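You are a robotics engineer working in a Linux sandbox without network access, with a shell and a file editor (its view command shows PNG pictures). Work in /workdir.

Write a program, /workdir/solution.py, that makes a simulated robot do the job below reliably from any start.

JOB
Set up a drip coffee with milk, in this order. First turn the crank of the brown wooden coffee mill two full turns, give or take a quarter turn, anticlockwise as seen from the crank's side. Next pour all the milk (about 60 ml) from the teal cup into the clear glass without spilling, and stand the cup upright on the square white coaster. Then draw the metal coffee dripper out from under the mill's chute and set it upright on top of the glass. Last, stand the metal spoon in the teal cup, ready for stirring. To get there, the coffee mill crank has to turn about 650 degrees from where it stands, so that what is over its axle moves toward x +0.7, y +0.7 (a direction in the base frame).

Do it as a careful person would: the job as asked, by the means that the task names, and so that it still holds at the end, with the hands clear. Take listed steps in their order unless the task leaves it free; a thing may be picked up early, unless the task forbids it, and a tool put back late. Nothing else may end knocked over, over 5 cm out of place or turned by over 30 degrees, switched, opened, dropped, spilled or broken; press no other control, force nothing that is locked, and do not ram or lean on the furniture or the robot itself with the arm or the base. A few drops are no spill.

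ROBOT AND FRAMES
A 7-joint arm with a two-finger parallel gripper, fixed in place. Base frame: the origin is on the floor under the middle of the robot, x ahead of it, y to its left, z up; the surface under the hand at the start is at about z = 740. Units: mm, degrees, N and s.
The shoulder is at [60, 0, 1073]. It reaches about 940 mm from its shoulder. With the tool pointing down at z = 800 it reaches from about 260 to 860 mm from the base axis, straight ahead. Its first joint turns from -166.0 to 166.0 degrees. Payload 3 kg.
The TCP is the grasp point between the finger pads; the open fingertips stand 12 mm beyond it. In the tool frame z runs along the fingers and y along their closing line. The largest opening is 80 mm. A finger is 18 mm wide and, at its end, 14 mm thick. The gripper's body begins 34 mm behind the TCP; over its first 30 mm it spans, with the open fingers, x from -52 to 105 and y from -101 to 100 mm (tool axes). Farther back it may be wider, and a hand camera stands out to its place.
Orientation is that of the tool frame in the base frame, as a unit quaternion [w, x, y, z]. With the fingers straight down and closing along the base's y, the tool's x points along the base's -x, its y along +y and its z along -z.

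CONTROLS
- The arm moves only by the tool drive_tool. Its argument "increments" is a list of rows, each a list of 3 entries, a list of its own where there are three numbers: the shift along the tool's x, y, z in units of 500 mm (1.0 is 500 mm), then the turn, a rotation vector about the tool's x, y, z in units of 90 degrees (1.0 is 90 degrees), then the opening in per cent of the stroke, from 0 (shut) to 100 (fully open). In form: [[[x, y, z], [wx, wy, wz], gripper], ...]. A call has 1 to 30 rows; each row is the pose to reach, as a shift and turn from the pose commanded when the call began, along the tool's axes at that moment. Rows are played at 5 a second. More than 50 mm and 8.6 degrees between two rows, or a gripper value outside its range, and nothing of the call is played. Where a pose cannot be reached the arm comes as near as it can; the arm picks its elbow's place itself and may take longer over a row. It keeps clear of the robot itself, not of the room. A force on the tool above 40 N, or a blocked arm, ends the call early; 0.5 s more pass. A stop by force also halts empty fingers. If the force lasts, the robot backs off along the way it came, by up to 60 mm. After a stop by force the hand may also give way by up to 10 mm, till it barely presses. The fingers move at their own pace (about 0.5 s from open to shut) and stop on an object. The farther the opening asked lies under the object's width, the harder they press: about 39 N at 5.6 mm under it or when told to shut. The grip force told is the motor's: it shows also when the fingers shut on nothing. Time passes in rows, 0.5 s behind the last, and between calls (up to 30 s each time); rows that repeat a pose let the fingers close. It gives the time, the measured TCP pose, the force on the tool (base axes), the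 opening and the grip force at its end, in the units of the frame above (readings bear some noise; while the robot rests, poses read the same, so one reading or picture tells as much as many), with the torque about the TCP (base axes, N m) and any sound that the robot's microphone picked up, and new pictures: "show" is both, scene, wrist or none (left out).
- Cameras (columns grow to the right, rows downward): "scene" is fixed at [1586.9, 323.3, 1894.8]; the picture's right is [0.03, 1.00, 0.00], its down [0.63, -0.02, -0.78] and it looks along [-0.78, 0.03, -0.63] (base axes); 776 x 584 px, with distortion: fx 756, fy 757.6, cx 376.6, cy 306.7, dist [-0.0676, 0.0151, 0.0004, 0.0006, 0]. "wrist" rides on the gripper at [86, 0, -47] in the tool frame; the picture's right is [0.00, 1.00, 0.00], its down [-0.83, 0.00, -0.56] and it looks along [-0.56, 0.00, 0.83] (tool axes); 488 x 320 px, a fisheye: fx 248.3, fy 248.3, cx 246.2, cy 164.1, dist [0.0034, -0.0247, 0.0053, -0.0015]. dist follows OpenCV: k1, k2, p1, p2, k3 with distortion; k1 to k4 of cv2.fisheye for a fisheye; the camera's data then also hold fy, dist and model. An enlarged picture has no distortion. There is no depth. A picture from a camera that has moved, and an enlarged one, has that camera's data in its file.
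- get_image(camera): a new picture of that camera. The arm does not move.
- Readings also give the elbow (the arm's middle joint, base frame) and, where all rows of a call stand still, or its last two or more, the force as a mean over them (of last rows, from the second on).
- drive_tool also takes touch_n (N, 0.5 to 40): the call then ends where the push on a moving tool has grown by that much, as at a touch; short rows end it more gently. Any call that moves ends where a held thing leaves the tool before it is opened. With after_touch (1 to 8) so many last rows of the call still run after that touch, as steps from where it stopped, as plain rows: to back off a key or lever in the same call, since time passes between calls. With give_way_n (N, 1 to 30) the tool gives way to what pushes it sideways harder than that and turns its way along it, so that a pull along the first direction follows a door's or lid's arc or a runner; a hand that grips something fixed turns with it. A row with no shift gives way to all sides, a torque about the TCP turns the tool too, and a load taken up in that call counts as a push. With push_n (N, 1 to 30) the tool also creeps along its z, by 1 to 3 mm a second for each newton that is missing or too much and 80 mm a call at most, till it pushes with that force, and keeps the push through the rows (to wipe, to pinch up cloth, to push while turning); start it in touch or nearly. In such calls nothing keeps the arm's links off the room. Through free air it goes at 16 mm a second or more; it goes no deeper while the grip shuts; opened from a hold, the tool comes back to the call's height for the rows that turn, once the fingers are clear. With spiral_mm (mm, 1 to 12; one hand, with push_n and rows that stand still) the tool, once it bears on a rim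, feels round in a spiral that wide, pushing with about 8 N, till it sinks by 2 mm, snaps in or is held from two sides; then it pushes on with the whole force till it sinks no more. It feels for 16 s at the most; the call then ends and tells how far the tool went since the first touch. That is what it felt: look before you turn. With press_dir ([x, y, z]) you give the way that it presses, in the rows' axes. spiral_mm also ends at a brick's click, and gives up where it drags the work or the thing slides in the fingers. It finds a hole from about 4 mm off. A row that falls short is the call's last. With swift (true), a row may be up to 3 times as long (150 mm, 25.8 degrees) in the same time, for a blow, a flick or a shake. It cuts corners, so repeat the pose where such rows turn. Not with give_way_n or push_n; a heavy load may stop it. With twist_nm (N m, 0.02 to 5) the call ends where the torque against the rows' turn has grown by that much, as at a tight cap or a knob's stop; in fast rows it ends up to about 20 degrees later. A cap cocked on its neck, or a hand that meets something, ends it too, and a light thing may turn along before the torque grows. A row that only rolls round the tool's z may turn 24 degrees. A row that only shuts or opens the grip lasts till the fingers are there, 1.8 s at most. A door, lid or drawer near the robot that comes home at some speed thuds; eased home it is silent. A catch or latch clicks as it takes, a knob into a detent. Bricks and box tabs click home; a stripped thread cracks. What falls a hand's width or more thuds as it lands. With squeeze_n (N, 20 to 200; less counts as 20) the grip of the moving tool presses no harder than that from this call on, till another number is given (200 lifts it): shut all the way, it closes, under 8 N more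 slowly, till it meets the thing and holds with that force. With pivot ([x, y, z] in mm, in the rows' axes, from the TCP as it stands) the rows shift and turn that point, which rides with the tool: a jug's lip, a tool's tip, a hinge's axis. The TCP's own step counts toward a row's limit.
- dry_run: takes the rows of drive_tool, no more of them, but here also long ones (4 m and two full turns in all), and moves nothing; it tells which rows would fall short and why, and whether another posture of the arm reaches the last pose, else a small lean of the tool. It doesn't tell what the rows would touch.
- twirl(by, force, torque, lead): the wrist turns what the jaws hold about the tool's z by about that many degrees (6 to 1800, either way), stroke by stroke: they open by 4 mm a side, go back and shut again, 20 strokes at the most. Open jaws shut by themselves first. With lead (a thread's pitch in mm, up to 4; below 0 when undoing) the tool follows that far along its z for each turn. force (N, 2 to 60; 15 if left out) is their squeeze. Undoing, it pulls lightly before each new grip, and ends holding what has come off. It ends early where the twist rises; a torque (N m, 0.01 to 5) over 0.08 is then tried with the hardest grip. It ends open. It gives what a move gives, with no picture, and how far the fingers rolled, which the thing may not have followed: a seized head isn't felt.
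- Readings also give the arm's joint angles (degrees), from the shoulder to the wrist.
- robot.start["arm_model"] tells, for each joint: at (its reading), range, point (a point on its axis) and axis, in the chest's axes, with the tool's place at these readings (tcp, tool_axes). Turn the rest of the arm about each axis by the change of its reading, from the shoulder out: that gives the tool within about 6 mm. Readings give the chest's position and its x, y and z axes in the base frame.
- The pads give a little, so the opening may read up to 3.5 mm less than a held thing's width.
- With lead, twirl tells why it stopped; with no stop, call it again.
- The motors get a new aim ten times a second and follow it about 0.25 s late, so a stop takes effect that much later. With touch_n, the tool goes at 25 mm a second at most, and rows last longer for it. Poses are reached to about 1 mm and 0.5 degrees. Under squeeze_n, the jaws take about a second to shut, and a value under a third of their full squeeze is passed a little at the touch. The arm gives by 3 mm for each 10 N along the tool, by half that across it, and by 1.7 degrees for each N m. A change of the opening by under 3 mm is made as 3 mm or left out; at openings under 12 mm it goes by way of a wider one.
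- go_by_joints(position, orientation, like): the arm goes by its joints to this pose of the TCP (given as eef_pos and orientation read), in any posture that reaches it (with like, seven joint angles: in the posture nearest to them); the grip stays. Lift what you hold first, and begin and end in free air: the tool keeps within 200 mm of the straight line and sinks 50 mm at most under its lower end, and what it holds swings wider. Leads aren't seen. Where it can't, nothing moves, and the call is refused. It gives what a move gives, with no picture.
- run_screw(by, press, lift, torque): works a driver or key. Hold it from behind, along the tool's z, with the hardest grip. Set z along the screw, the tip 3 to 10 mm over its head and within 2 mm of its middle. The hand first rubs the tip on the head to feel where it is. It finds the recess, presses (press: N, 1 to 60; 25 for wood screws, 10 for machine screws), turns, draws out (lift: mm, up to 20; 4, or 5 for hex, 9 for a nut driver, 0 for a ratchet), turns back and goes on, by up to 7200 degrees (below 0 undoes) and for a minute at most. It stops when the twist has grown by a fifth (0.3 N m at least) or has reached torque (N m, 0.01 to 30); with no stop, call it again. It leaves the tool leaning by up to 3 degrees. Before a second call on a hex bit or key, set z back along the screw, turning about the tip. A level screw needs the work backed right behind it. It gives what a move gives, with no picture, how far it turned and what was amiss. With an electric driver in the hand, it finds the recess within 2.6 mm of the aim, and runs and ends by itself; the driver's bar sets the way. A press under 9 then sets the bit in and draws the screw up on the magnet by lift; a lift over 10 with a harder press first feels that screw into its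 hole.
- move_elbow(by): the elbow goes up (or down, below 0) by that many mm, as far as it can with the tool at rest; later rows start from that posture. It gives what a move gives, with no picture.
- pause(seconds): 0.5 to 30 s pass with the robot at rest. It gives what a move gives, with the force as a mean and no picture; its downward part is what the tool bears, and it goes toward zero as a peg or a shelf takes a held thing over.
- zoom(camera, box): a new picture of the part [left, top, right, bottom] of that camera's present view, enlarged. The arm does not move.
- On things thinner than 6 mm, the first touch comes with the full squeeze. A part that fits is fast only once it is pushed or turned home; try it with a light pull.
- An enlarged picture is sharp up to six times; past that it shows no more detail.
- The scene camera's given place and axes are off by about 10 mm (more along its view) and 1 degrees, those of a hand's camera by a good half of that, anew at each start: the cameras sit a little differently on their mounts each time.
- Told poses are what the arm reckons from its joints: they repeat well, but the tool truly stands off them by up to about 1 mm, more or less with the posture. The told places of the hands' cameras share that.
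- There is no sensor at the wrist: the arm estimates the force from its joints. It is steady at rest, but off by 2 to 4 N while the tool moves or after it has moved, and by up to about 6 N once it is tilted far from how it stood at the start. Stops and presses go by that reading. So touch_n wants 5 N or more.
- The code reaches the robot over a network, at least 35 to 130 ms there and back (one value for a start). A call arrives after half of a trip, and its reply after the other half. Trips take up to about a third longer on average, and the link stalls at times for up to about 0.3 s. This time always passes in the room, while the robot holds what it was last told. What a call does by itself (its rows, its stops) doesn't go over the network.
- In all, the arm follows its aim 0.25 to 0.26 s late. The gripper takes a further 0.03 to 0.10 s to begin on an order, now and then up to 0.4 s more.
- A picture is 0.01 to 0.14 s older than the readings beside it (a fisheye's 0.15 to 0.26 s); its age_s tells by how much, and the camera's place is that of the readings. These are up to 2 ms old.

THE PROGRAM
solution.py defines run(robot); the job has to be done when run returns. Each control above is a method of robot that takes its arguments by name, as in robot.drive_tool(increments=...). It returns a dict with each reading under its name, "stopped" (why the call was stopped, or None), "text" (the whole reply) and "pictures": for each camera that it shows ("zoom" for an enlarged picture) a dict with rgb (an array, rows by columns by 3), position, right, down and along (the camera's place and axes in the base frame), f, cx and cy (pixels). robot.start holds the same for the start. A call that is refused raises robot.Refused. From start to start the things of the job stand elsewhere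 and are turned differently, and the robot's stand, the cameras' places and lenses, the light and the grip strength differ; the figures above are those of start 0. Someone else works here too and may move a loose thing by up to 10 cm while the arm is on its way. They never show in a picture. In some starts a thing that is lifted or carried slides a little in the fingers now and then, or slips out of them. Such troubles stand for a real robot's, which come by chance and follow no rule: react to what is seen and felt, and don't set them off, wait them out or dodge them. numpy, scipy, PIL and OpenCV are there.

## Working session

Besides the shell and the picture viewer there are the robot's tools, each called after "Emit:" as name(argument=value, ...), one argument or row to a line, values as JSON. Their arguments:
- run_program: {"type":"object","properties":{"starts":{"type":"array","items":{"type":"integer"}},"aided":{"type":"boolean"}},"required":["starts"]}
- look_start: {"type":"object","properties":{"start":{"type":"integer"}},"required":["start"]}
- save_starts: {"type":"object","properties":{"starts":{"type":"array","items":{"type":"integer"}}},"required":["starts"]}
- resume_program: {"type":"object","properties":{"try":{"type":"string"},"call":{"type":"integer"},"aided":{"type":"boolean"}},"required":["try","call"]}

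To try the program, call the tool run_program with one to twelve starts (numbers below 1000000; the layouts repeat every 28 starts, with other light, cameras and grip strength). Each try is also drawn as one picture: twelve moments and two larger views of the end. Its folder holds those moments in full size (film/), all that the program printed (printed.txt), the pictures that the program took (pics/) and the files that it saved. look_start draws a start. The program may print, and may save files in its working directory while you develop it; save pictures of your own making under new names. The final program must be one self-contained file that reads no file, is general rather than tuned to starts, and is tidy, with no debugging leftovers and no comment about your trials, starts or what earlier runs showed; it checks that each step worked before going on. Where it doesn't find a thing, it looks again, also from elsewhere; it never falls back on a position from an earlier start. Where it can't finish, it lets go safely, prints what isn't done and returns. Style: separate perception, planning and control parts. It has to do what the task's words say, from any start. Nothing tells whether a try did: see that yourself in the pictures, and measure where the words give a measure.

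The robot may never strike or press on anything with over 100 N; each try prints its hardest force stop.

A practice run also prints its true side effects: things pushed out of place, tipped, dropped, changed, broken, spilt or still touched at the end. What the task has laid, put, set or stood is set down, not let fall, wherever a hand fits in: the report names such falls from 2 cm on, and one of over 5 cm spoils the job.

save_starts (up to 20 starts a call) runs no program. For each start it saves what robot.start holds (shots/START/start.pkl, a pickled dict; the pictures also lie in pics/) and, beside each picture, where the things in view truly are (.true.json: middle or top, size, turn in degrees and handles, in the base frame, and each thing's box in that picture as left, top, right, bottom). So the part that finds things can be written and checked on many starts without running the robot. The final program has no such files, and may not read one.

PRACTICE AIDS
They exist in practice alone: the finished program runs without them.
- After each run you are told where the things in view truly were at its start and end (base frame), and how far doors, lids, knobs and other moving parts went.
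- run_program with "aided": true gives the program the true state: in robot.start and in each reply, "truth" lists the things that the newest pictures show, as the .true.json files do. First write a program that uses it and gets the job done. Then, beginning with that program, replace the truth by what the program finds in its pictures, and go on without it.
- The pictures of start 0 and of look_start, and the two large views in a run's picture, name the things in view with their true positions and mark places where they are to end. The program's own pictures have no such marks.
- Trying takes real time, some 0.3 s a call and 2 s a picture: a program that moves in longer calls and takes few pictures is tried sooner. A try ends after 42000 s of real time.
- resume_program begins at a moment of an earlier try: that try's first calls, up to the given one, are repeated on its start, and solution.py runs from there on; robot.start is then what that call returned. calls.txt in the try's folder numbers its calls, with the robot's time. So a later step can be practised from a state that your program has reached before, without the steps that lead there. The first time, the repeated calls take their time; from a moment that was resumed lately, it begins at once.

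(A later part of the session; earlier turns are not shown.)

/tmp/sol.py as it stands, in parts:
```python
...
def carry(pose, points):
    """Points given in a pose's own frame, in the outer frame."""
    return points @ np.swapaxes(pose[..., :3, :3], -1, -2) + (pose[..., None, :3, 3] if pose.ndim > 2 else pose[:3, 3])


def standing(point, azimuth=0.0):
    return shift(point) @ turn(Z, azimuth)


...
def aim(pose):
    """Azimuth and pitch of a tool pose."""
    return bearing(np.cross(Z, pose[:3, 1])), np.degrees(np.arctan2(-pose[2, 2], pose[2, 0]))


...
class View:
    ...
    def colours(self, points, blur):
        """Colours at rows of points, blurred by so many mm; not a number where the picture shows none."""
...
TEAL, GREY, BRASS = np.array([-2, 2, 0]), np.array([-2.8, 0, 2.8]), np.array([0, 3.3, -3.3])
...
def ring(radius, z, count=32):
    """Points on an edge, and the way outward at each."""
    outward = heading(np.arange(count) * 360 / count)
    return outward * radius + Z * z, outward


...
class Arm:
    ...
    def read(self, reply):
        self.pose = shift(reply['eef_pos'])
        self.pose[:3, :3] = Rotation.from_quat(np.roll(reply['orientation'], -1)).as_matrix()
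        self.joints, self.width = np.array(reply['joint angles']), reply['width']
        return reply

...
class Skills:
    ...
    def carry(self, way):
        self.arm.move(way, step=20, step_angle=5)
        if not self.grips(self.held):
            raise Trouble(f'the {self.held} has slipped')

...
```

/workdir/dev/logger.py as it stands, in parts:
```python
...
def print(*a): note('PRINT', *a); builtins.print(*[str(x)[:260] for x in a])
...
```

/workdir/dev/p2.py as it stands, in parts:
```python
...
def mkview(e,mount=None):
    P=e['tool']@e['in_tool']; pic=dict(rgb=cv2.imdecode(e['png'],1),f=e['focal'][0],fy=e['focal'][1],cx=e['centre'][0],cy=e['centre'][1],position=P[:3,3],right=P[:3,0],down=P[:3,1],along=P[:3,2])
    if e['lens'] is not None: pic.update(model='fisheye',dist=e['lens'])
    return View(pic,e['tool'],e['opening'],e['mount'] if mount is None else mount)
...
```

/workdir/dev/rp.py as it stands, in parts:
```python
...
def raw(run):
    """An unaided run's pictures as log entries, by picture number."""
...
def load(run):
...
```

```bash
cd /workdir; sed -n 250,259p src/c_plan.py; tail -45 runs/026_start137/calls.txt | cut -c1-260; ls runs/026_start137/pics | tail -40; cat dev/p3.py; cat dev/rm.py
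```

```text
        postures = np.linspace(*folded, int(abs(azimuths[1] - azimuths[0]) / 60) + 2)
        return list(zip(self.kinematics.poses(postures), postures))

    def viewpoints(self, target, distance, swing, elevation, screens):
        """High poses and postures from which the wrist camera sees a target past the screens; the likest first."""
        aside, steeper, flipped = np.array(list(product(range(-80, 81, 20), range(-24, 37, 6), (0, 1)))).T
        azimuths = self.outward(target) + swing + aside + 180 * flipped
        slopes = np.where(flipped, 180 - elevation - steeper, elevation + steeper)
        sights = heading(azimuths) * np.cos(np.radians(slopes))[:, None] - Z * np.sin(np.radians(slopes))[:, None]
        shown = unhidden(target - distance * sights[:, None], target + ring(30, 0, 12)[0], screens).mean(1)
362 614.7 s pause
363 614.7 s get_image
364 616.1 s drive_tool
365 618.3 s drive_tool
366 619.4 s pause
367 619.4 s get_image
368 620.7 s drive_tool
369 622.9 s drive_tool
370 624.0 s drive_tool
371 625.2 s drive_tool
372 626.3 s pause
373 626.4 s get_image
374 629.9 s drive_tool
375 633.3 s drive_tool
376 634.4 s pause
377 634.5 s get_image
378 635.6 s pause
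379 635.7 s get_image
380 639.6 s drive_tool
381 644.6 s drive_tool
382 647.7 s drive_tool
383 648.8 s pause
384 648.9 s get_image
385 650.9 s drive_tool
386 652.2 s move_elbow
387 653.3 s pause
388 658.2 s drive_tool
389 659.3 s pause
390 659.4 s get_image
391 660.5 s pause
392 660.6 s get_image
393 664.9 s drive_tool
394 669.9 s drive_tool
395 672.5 s drive_tool
396 673.5 s pause
397 673.6 s get_image
398 675.6 s drive_tool
399 676.5 s move_elbow
400 677.6 s pause
401 678.6 s move_elbow
402 679.6 s pause
403 680.6 s move_elbow
404 681.7 s pause
405 682.6 s move_elbow
406 683.7 s pause
361_zoom.json
361_zoom.png
364_zoom.json
364_zoom.png
367_zoom.json
367_zoom.png
370_zoom.json
370_zoom.png
373_zoom.json
373_zoom.png
377_zoom.json
377_zoom.png
382_wrist.json
382_wrist.png
389_zoom.json
389_zoom.png
392_zoom.json
392_zoom.png
396_zoom.json
396_zoom.png
399_zoom.json
399_zoom.png
404_wrist.json
404_wrist.png
408_wrist.json
408_wrist.png
415_wrist.json
415_wrist.png
419_wrist.json
419_wrist.png
421_wrist.json
421_wrist.png
426_wrist.json
426_wrist.png
433_wrist.json
433_wrist.png
435_wrist.json
435_wrist.png
440_wrist.json
440_wrist.png
# montage of a run's own pictures: RUN COLS numbers
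import sys,glob,cv2,numpy as np,json
run,cols=sys.argv[1],int(sys.argv[2]); ims=[]
for k in sys.argv[3:]:
    f=glob.glob('/workdir/runs/%s/pics/%03d_*.png'%(run,int(k)))[-1]; im=cv2.imread(f)
    if im.shape[0]>320: im=np.pad(cv2.resize(im,(320,320),interpolation=cv2.INTER_AREA),((0,0),(0,168),(0,0)))
    cv2.putText(im,k,(5,15),0,.5,(255,0,255),1); ims.append(im); j=json.load(open(f[:-3]+'json')); print(k,j['position'],j['along'],j['right'])
while len(ims)%cols: ims.append(ims[0]*0)
cv2.imwrite('/workdir/pics/a.png',np.vstack([np.hstack(ims[i:i+cols]) for i in range(0,len(ims),cols)]))
exec(open('/workdir/dev/p2.py').read().split("if __name__")[0])
exec(open('/workdir/dev/truthscene.py').read().split("NAMES =")[1].split('\n',1)[1].split('class TrueScene')[0])
def roomim(L,corner,height,foot,i=11):
    T=L[i]['truth']; mill=true_pose(T,'mill')
    u,v=np.meshgrid(np.arange(-450,700,2.0),np.arange(500,-400,-2.0)); P=carry(mill,np.stack([u,v,0*u],-1))
    c=np.int32((P-corner)/6+0.5).clip(0,len(height)-1); H=height[c[...,0],c[...,1]]*6.0; F=foot[c[...,0],c[...,1]]
    im=cv2.applyColorMap(np.uint8(np.clip(H/400*255,0,255)),cv2.COLORMAP_JET)[...,::-1].copy(); im[H==0]=np.uint8(np.stack([40+np.minimum(F,100)*1.5]*3,-1))[H==0]
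    px=lambda p:(lambda l:(int((l[0]+450)/2),int((500-l[1])/2)))(carry(inverse(mill),np.array(p,float)))
    for n in NAMES:
        p=true_pose(T,n)[:3,3]; cv2.circle(im,px(p),17,(255,0,255),1); cv2.putText(im,n,px(p),0,0.4,(255,0,255),1)
    cv2.rectangle(im,px(carry(mill,np.array([-70,-65,0.]))),px(carry(mill,np.array([70,70,0.]))),(255,0,255),1); cv2.circle(im,px([60,0,740]),40,(255,255,255),1)
    return im
if __name__=='__main__' and sys.argv[0].endswith('rm.py'):
    ims=[]
    for run in sys.argv[1:]:
        L=load(run); R=np.load(sorted(glob.glob('/workdir/runs/%s'%run))[-1]+'/room.npz'); im=roomim(L,R['corner'],R['height'],R['footings']); cv2.putText(im,run,(5,15),0,0.5,(255,255,255),1); ims.append(im)
    save(ims,2)
```

View /workdir/runs/026_start137/film.png

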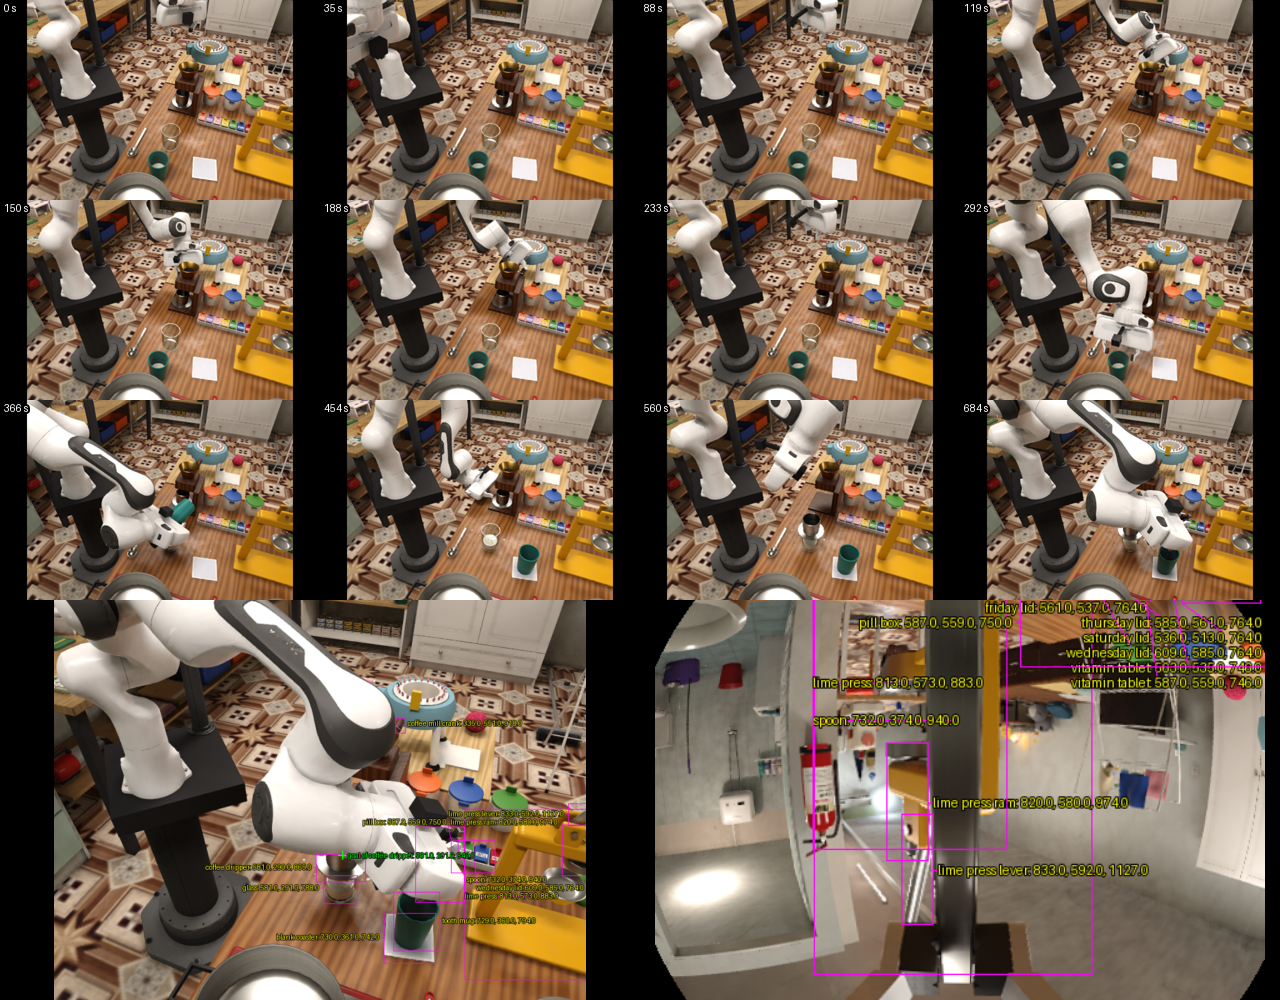

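```bash
cd /workdir; python dev/p3.py 026_start137 3 404 408 415 419 421 426 433 435 440
```

```text
404 [590.3, 88.9, 875.1] [-0.4158, 0.3367, -0.8449] [-0.6338, -0.7735, 0.0035]
408 [589.3, 87.7, 840.2] [-0.4157, 0.3368, -0.8449] [-0.6337, -0.7735, 0.0035]
415 [589.9, 85.9, 829.9] [-0.4113, 0.3411, -0.8453] [-0.6404, -0.7681, 0.0016]
419 [659.2, 330.3, 1039.1] [-0.1211, 0.5205, -0.8452] [-0.973, -0.2309, -0.0028]
421 [659.2, 330.3, 1039.0] [-0.1211, 0.5205, -0.8452] [-0.973, -0.2309, -0.0027]
426 [715.6, 303.0, 822.4] [0.2029, 0.9574, 0.2051] [-0.9782, 0.2078, -0.0024]
433 [657.2, 336.0, 1049.2] [-0.0988, 0.4109, -0.9063] [-0.9722, -0.2343, -0.0003]
435 [657.3, 336.0, 1049.2] [-0.0988, 0.4109, -0.9063] [-0.9722, -0.2343, -0.0003]
440 [716.8, 302.1, 824.5] [0.1981, 0.9581, 0.2069] [-0.9793, 0.2025, -0.0003]
```

View /workdir/pics/a.png

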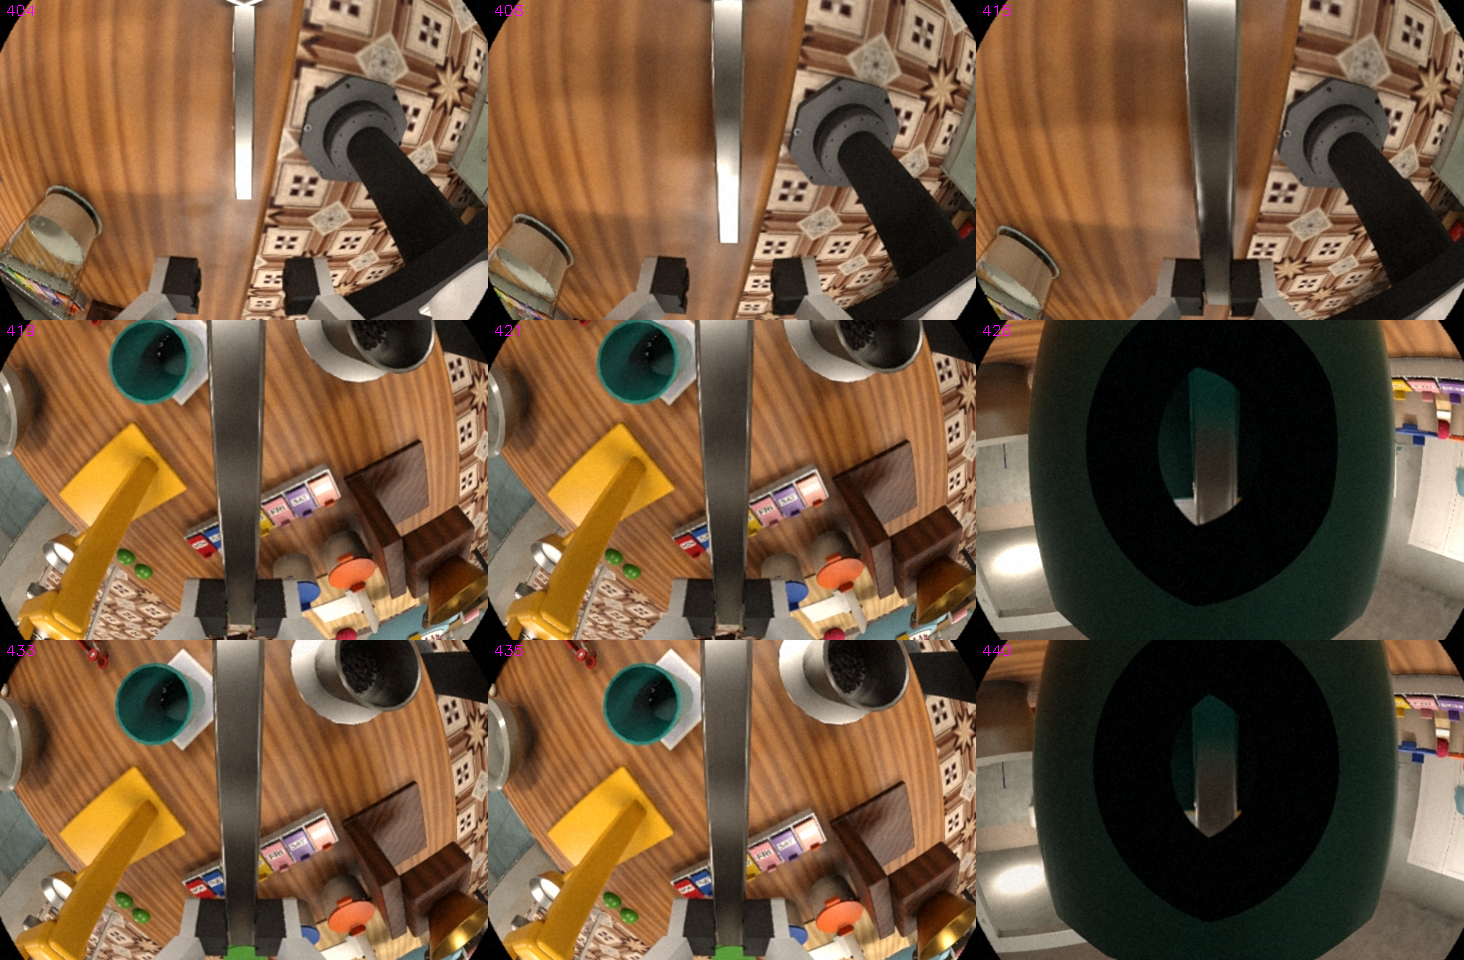

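```bash
cd /workdir; cat > dev/t62.py <<'E'
exec(open('/workdir/dev/rp.py').read())
run='026_start137'; L=load(run); R=raw(run); mount=L[-1]['mount']
cup=standing([729,360,744])
for k in (426,440):
    v=mkview(R[k],mount); c=v.colours(carry(cup,ring(22,90)[0])[None],1)[0]
    print(k,(c@TEAL>0.3).sum(),(c@TEAL<=0.3).sum(),np.round(np.exp(c.max(1))-10), v.tool[:3,3], aim(v.tool))
print([(e['k'],e['lens'] is not None) for e in L])
E
python dev/t62.py; cat runs/026_start129/printed.txt; ls runs/026_start129/pics | grep png | tr '\n' ' '
```

```text
426 6 26 [ 2.  2.  3.  3. 27. 24. 35. 44. 45. 14.  6.  2.  2.  2.  2.  3.  3.  3.  3.  2.  3.  2.  3.  6.  3.  2.  3.  8. 13.  8.  2.  2.] [731.47 378.43 883.29] (np.float64(-101.99366381939804), np.float64(157.56016232672738))
440 4 28 [ 2.  2.  2.  2.  5. 18. 38. 41. 43.  6.  2.  2.  2.  2.  2.  2.  1.  2.  2.  3.  2.  2.  4. 35.  2.  2.  2.  4.  8.  6.  2.  3.] [732.37 377.47 885.54] (np.float64(-101.6836157130725), np.float64(157.6691975769651))
[(3, True), (7, True), (10, True), (14, True), (17, True), (22, True), (26, True), (29, True), (33, True), (37, True), (40, True), (44, False), (48, False), (52, False), (55, False), (61, True), (144, False), (147, False), (151, False), (154, False), (157, False), (160, False), (164, False), (167, False), (170, False), (173, False), (179, True), (183, True), (193, False), (196, False), (200, False), (203, False), (206, False), (209, False), (215, True), (219, True), (224, True), (228, True), (230, True), (233, True), (235, True), (244, True), (246, False), (249, True), (251, True), (261, False), (264, False), (268, False), (271, False), (274, False), (277, False), (280, False), (283, False), (287, False), (290, False), (295, True), (300, True), (306, True), (316, False), (319, False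), (322, False), (325, False), (330, True), (335, True), (341, True), (344, True), (346, True), (349, True), (351, True), (361, False), (364, False), (367, False), (370, False), (373, False), (377, False), (382, True), (389, False), (392, False), (396, False), (399, False), (404, True), (408, True), (415, True), (419, True), (421, True), (426, True), (433, True), (435, True), (440, True)]
While trying to set the dripper on the glass: the fingers missed the dripper
The drip coffee is set up
000_scene.png 000_wrist.png 003_wrist.png 007_wrist.png 010_wrist.png 018_wrist.png 022_wrist.png 026_wrist.png 030_wrist.png 033_wrist.png 037_wrist.png 041_wrist.png 044_wrist.png 048_zoom.png 052_zoom.png 056_zoom.png 059_zoom.png 065_wrist.png 143_zoom.png 147_zoom.png 150_zoom.png 153_zoom.png 157_zoom.png 160_zoom.png 163_zoom.png 166_zoom.png 170_zoom.png 173_zoom.png 179_wrist.png 183_wrist.png 189_wrist.png 193_wrist.png 195_wrist.png 198_wrist.png 200_wrist.png 209_wrist.png 211_zoom.png 214_wrist.png 216_wrist.png 226_zoom.png 230_zoom.png 233_zoom.png 236_zoom.png 239_zoom.png 242_zoom.png 246_zoom.png 249_zoom.png 252_zoom.png 255_zoom.png 261_wrist.png 265_wrist.png 277_zoom.png 280_zoom.png 283_zoom.png 286_zoom.png 289_zoom.png 292_zoom.png 298_wrist.png 302_wrist.png 308_wrist.png 318_zoom.png 321_zoom.png 324_zoom.png 327_zoom.png 333_wrist.png 337_wrist.png 343_wrist.png 346_wrist.png 348_wrist.png 351_wrist.png 354_wrist.png 363_zoom.png 366_zoom.png 369_zoom.png 373_zoom.png 376_zoom.png 379_zoom.png 384_wrist.png 388_wrist.png 395_wrist.png 400_wrist.png 402_zoom.png 407_wrist.png 414_zoom.png 417_zoom.png 420_zoom.png 423_zoom.png 
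```

```bash
cd /workdir; python dev/p3.py 026_start137 3 179 183 193 196 200 203 215 219 224 >/tmp/o1; cp pics/a.png pics/a1.png; python dev/p3.py 026_start129 3 252 255 261 265 277 280 298 302 308 >/tmp/o2; cat /tmp/o1 /tmp/o2; sed -n 160,200p runs/026_start137/calls.txt | tr '\n' ';'
```

```text
179 [672.3, 201.4, 974.8] [0.0502, -0.0445, -0.9977] [-0.6762, -0.7366, -0.0011]
183 [688.9, 185.1, 945.3] [0.05, -0.0444, -0.9977] [-0.6766, -0.7364, -0.0012]
193 [557.7, 287.3, 1129.6] [0.4028, 0.1734, -0.8987] [-0.3985, 0.9172, -0.0016]
196 [721.1, 333.7, 1160.9] [0.0192, 0.0637, -0.9978] [0.9582, -0.286, 0.0002]
200 [507.4, 156.1, 1200.7] [0.432, 0.0931, -0.897] [-0.2102, 0.9776, 0.0002]
203 [646.0, 132.1, 1234.6] [0.0843, 0.1544, -0.9845] [-0.8863, 0.4631, -0.0033]
215 [672.7, 201.8, 974.6] [0.046, -0.0444, -0.9979] [-0.6785, -0.7347, 0.0015]
219 [689.1, 184.4, 944.8] [0.0459, -0.0443, -0.9979] [-0.6788, -0.7343, 0.0014]
224 [706.2, 168.8, 940.2] [0.0454, -0.044, -0.998] [-0.679, -0.7341, 0.0016]
252 [231.6, 237.9, 1129.4] [0.4294, 0.1094, -0.8965] [-0.242, 0.9702, 0.0025]
255 [397.7, 257.5, 1154.9] [0.0352, 0.0634, -0.9974] [-0.8956, 0.4448, -0.0034]
261 [195.0, 499.5, 901.8] [0.5571, 0.5379, -0.6327] [0.6963, -0.7177, 0.0029]
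265 [213.8, 514.9, 899.2] [0.5569, 0.538, -0.6328] [0.6965, -0.7175, 0.003]
277 [147.9, 312.0, 1102.5] [0.2958, 0.6323, -0.716] [-0.9067, 0.4218, -0.002]
280 [344.8, 394.7, 1166.1] [-0.1981, 0.4288, -0.8814] [-0.9075, -0.42, -0.0004]
298 [203.5, 504.2, 902.3] [0.5574, 0.5362, -0.634] [0.6946, -0.7194, 0.0022]
302 [222.4, 518.7, 899.7] [0.5573, 0.5362, -0.6339] [0.6946, -0.7194, 0.0021]
308 [237.5, 534.0, 906.8] [0.5577, 0.5355, -0.6342] [0.6943, -0.7197, 0.0029]
160 292.2 s pause;161 294.0 s drive_tool;162 297.4 s drive_tool;163 300.3 s go_by_joints;164 301.4 s pause;165 301.5 s zoom;166 304.8 s go_by_joints;167 305.8 s pause;168 305.9 s zoom;169 309.1 s go_by_joints;170 310.2 s pause;171 310.3 s zoom;172 312.3 s go_by_joints;173 313.4 s pause;174 313.5 s zoom;175 315.9 s go_by_joints;176 317.0 s pause;177 317.3 s zoom;178 319.4 s go_by_joints;179 320.5 s pause;180 320.6 s zoom;181 325.2 s go_by_joints;182 326.2 s drive_tool;183 329.6 s drive_tool;184 330.7 s pause;185 330.8 s get_image;186 331.9 s drive_tool;187 334.1 s drive_tool;188 335.3 s pause;189 335.4 s get_image;190 337.6 s drive_tool;191 339.3 s drive_tool;192 340.5 s drive_tool;193 341.6 s pause;194 341.7 s get_image;195 346.6 s drive_tool;196 347.7 s pause;197 347.8 s get_image;198 348.9 s pause;199 349.0 s get_image;200 351.4 s drive_tool;
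```

View /workdir/pics/a1.png

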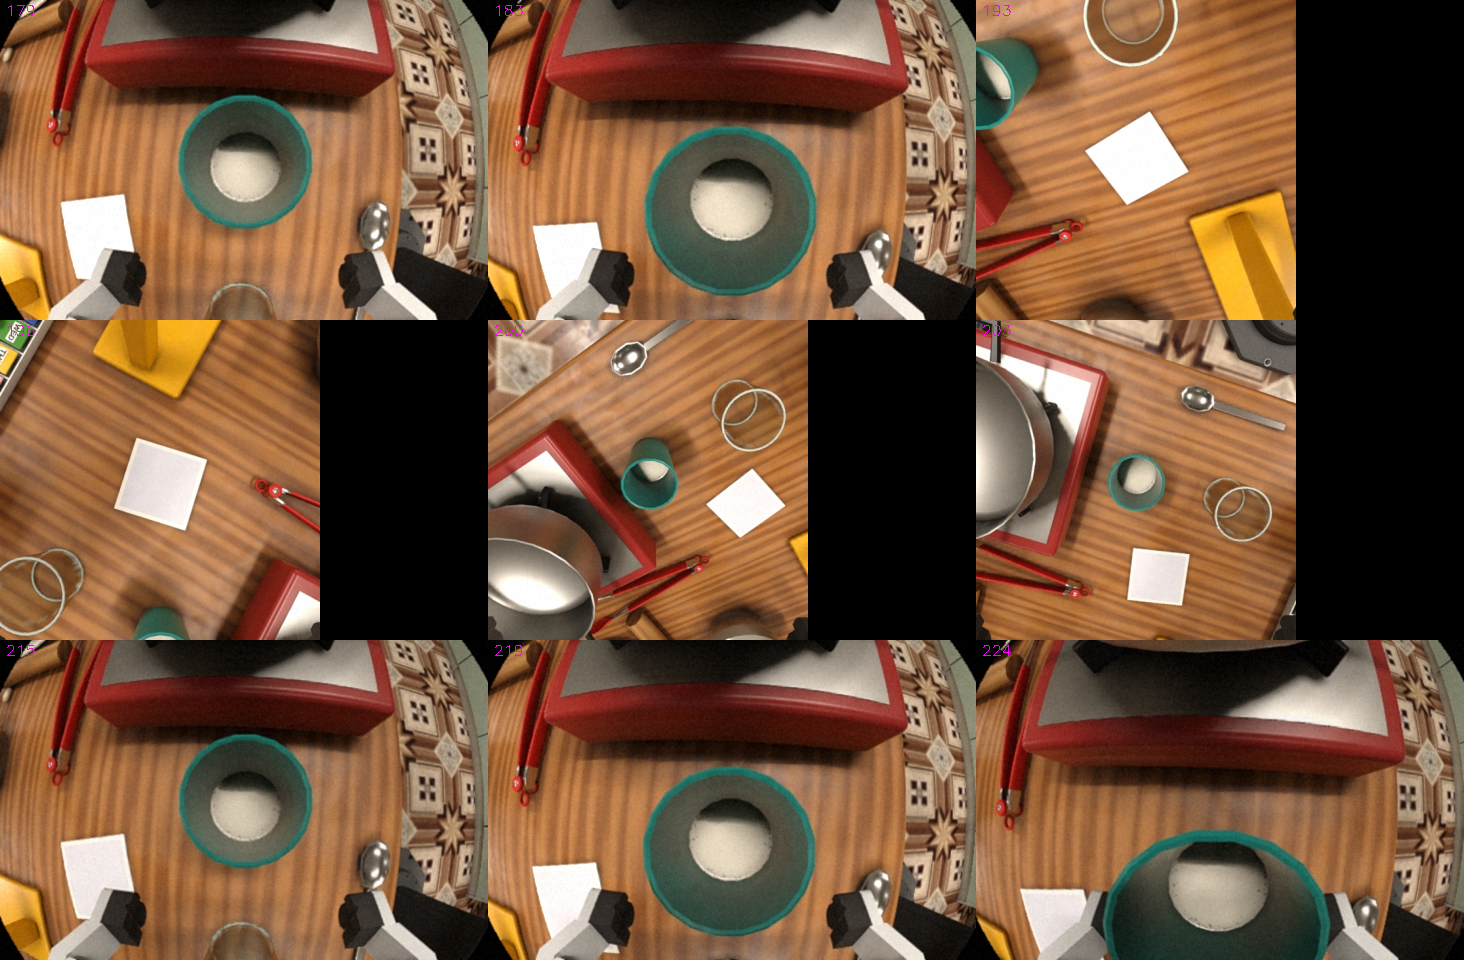

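View /workdir/pics/a.png

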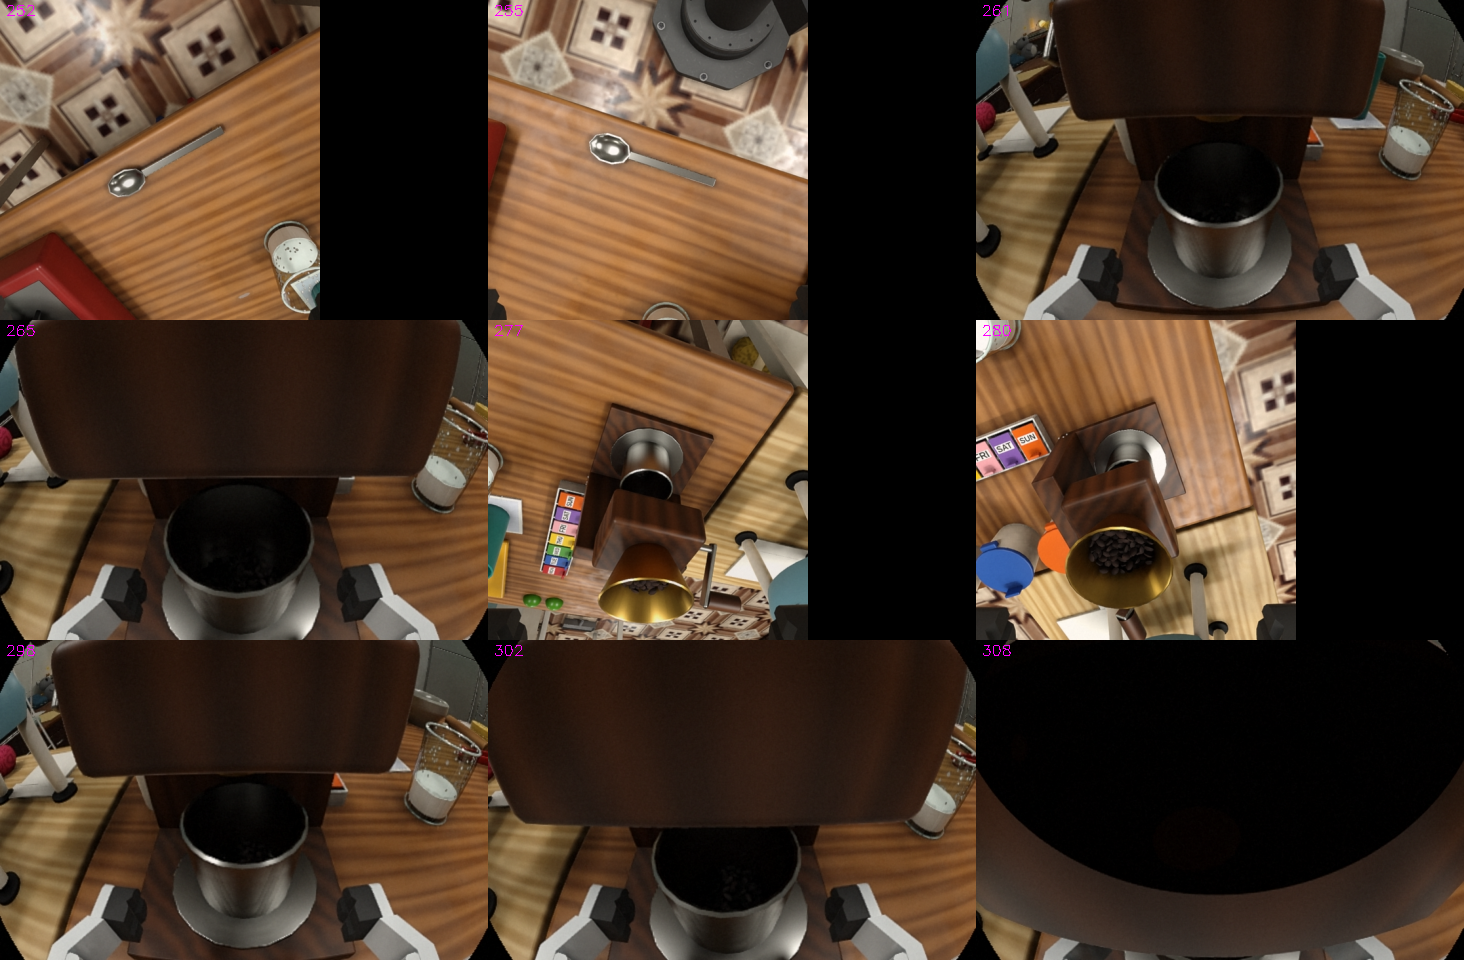

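```bash
cd /workdir; cat dev/t60.py dev/t61.py dev/t27.py dev/t44.py; ls dev/cache | tr '\n' ' '; python - <<'E'
import json
for t in json.load(open('/workdir/shots/129/pics/000_scene.true.json')) if True else []:
    if 'dripper' in str(t.get('name','')) or 'mill' in str(t.get('name','')): print(t)
E
```

```text
# height maps in the mill's frame, with the pot's and the press's true outlines
exec(open('/workdir/dev/rp.py').read())
POT=np.array([601.,22.]); ims=[]
for run in sys.argv[1:]:
    L=load(run); n=cloud(run,L)[0]; sc,pl=scene_at(run,n,L); m=sc.at['mill']
    h=(sc.room.gaps==0).sum(2)*6
    u,v=np.meshgrid(np.arange(-400,800,2.5),np.arange(560,-240,-2.5)); H=h[sc.room.cells(carry(m,np.dstack([u,v,u*0])))[:2]]
    im=cv2.applyColorMap(np.uint8(np.clip(H/400*255,0,255)),cv2.COLORMAP_TURBO)[...,::-1].copy(); cv2.putText(im,run,(5,15),0,0.5,(255,255,255),1)
    px=lambda p:(int((p[0]+400)/2.5),int((560-p[1])/2.5))
    cv2.circle(im,px(POT),38,(255,255,255),1); cv2.rectangle(im,px(POT+[-35,-133]),px(POT+[35,133]),(255,255,255),1); ims.append(im)
    rim=carry(m,np.c_[POT+heading(np.arange(90,271,22.5))[:,:2]*95,np.full(9,180)]); print(run,'gap at true rim',sc.room.gap(rim).round(),flush=True)
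save(ims,3)
exec(open('/workdir/dev/rp.py').read())
run='026_start132'; L=load(run); n=cloud(run,L)[0]; sc,pl=scene_at(run,n,L); K={e['k']:e for e in L}
_s=search
def search(*a):
    global SR; SR=_s(*a); return SR
g0=tool_pose([0,0,85],0,66); g=g0; ims=[]
for k in (186,228,231,236,248,254,273,278,290,296,306,312):
    e=K[k]; e['opening']=67.5; v=mkview(e)
    if k==228: g=g0
    g=Scene.grip_on('cup',v,g); fit=inverse(SR[0])@v.tool
    print(k,'aim',np.round(aim(v.tool)),'fit',(g0-fit)[:3,3].round(1),'%.2f'%SR[1],'nominal %.2f'%agreement(sight('cup',[v],v.tool@inverse(g0),2),(v.tool@inverse(g0))[None],1)[0],'kept',(g0-g)[:3,3].round(1))
    if k in (186,228,231):
        im=cv2.resize(v.rgb,None,fx=1.5,fy=1.5)
        for G,c in ((g0,(255,0,0)),(fit,(255,255,0))):
            for q in v.project(carry(v.tool@inverse(G),ring(35,100,48)[0])): cv2.circle(im,tuple(np.int32(q*1.5)),2,c,-1)
        ims.append(im[200:])
save(ims,2)
def potgap(sph):
    c=carry(inverse(standing([792,28,840],45)),sph[...,:3])
    return (np.minimum(distance_to(Drum(0,80,95,95),c),distance_to(Box((-133,-35,55),(133,35,75)),c))-sph[...,3]).min()
rs=pl.pour(pl.take_round('cup'))
for r in rs[:10]:
    sph=np.vstack([moved(r.pose,hand_balls(68)),pl.kinematics.forearm_balls(r.joints[None])[0]])
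    print('%.1f'%r.cost,'grip',np.round(aim(r.grip)),desc(r.pose,sc),'map gap %.0f'%(sc.room.gap(sph[:,:3])-sph[:,3]).min(),'true pot gap %.0f'%potgap(sph))
print({k:carry(inverse(sc.at['mill']),v[:3,3]).round() for k,v in sc.at.items()})
exec(open('/workdir/dev/rp.py').read())
import resource
def show(tag,f):
    t=time.time(); rs=f()
    if not rs: print(' ',tag,'FAIL',end=''); return None
    r=rs[0]; print(' ',tag,'%.1f(%.0fs)'%(r.cost,time.time()-t),end='',flush=True); return r
for run in sys.argv[1:]:
    L=load(run); n=cloud(run,L)[0]; sc,pl=scene_at(run,n,L); print(run,end='')
    show('knob',lambda: pl.take_knob(70)); sc.at['crank']=crank_pose(sc.at['mill'],33)
    r=show('pour',lambda: pl.pour(pl.take_round('cup')))
    if r:
        print(desc(r.pose,sc),end='')
        q=r.joints[None]
        for P in resample(np.array([r.legs[-1][::-1]+[r.legs[-2][-1]]]),20,6)[0]: q,_=pl.kinematics.follow(P[None],q)
        show('coast',lambda: pl.set_on([Route(0,r.grip,r.legs[-2][-1],q[0],[],None,None)],'cup','coaster'))
    sc.at['cup']=sc.at['coaster']@shift(4*Z)
    r=show('draw',lambda: pl.draw_out(pl.take_sheltered_dripper()))
    if r: print(desc(r.legs[-1][0]@inverse(r.grip),sc).split('|')[0]+')',end='')
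    sc.at['dripper']=sc.at['glass']@shift(95*Z)
    r=show('spoon',lambda: pl.stand_spoon(pl.take_spoon_by_end()))
    if not r or r.cost>12:
        r=show('park',lambda: pl.park_spoon(pl.take_spoon_anyhow()))
        if r: P=r.legs[-1][0]@inverse(r.grip); print(desc(P,sc).split('|')[0]+')','foot',sc.room.footing(carry(P,np.outer([-70,0,70],X))).round(),end='')
    print()
exec(open('/workdir/dev/rp.py').read())
_ag=agreement
def agreement(s,p,b):
    global AG; AG=_ag(s,p,b); return AG
_s=search
def search(*a):
    global SR; SR=_s(*a); return SR
ims=[]
for run in [r for r in sorted(os.listdir('runs')) if r>='023']:
    L=load(run)
    for i,e in enumerate(L):
        n=e['held']
        if not n or e['lens'] is None or NAMES[n] not in e['fresh']: continue
        t=e['truth'][NAMES[n]]; h={'cup':50,'dripper':30,'spoon':5}[n]; v=mkview(e)
        off=lambda g:(carry(g@inverse(v.tool),np.array(t['centre'],float))-Z*h).round()
        if not(n=='dripper' and aim(e['grip'])[1]<20) and np.linalg.norm(off(e['grip']))<5: continue
        g=Scene.grip_on(n,v,e['grip'])
        print(run,i,n,'p%.0f'%aim(e['grip'])[1],'short',e['grip'][0,3].round(),'w',e['opening'],'off',off(e['grip']),'->',off(g),'fit',off(inverse(SR[0])@v.tool),'%.2f'%SR[1],AG[:2] if len(AG)==2 else '','tilt',t['tilt'])
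        if n=='dripper' and aim(e['grip'])[1]<20: ims.append(v.rgb)
save(ims[:6],3)
021_start0.pkl 021_start1.pkl 021_start10.pkl 021_start20.pkl 021_start22.pkl 021_start4.pkl 021_start5.pkl 021_start7.pkl 023_start1.pkl 023_start19.pkl 023_start24.pkl 023_start26.pkl 023_start27.pkl 023_start4.pkl 023_start48.pkl 023_start50.pkl 024_start12.pkl 024_start15.pkl 024_start16.pkl 024_start18.pkl 024_start47.pkl 024_start52.pkl 024_start60.pkl 024_start78.pkl 026_start132.pkl 026_start132_L.pkl 026_start137.pkl 026_start137_L.pkl Traceback (most recent call last):
  File "<stdin>", line 3, in <module>
AttributeError: 'str' object has no attribute 'get'
```

```bash
cd /workdir; time python dev/t60.py 026_start132 026_start137 021_start20 023_start48 023_start4 024_start60 023_start24 024_start47 024_start52; python - <<'E'
import json
d=json.load(open('/workdir/shots/129/pics/000_scene.true.json')); print(d.keys())
for t in d['things']:
    print({k:v for k,v in t.items() if k in('name','centre','size','yaw')})
E
```

```text
026_start132 gap at true rim [ 0.  0. 24. 35.  6.  0.  8. 12. 29.]
026_start137 gap at true rim [ 6.  0.  0.  6.  0.  6.  8. 13. 27.]
021_start20 gap at true rim [ 0.  0. 12.  0.  8.  0.  8.  8. 25.]
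023_start48 gap at true rim [ 0.  0. 24. 17.  0.  0.  8.  6. 18.]
023_start4 gap at true rim [ 0.  0. 12.  0.  0.  0. 19. 38. 57.]
024_start60 gap at true rim [ 0.  0.  6. 12.  6.  8. 15.  6. 10.]
023_start24 gap at true rim [ 0.  0.  6. 42. 22.  0.  0.  8. 18.]
024_start47 gap at true rim [ 0.  0. 12. 15.  6.  6.  8.  8. 24.]
024_start52 gap at true rim [ 0.  0. 25. 13.  0. 19.  6.  6. 29.]
dict_keys(['time_s', 'things'])
{'name': 'coffee mill crank', 'centre': [240.0, 666.0, 897.0]}
{'name': 'tooth mug', 'centre': [560.0, 328.0, 790.0], 'size': [70.0, 67.0, 100.0], 'yaw': -27.0}
{'name': 'glass', 'centre': [490.0, 477.0, 788.0], 'size': [72.0, 68.0, 95.0], 'yaw': -101.0}
{'name': 'blank coaster', 'centre': [560.0, 577.0, 742.0], 'size': [90.0, 90.0, 4.0], 'yaw': 50.0}
{'name': 'coffee dripper', 'centre': [268.0, 566.0, 782.0], 'size': [100.0, 100.0, 60.0], 'yaw': -45.0}
{'name': 'spoon', 'centre': [410.0, 283.0, 745.0], 'size': [160.0, 34.0, 10.0], 'yaw': -45.0}
{'name': 'noodle pot', 'centre': [721.0, 170.0, 880.0], 'size': [266.0, 190.0, 80.0], 'yaw': 45.0}
{'name': 'camping stove knob', 'centre': [665.0, 29.0, 776.0]}
real	0m10.606s
user	0m9.361s
sys	0m1.345s
```

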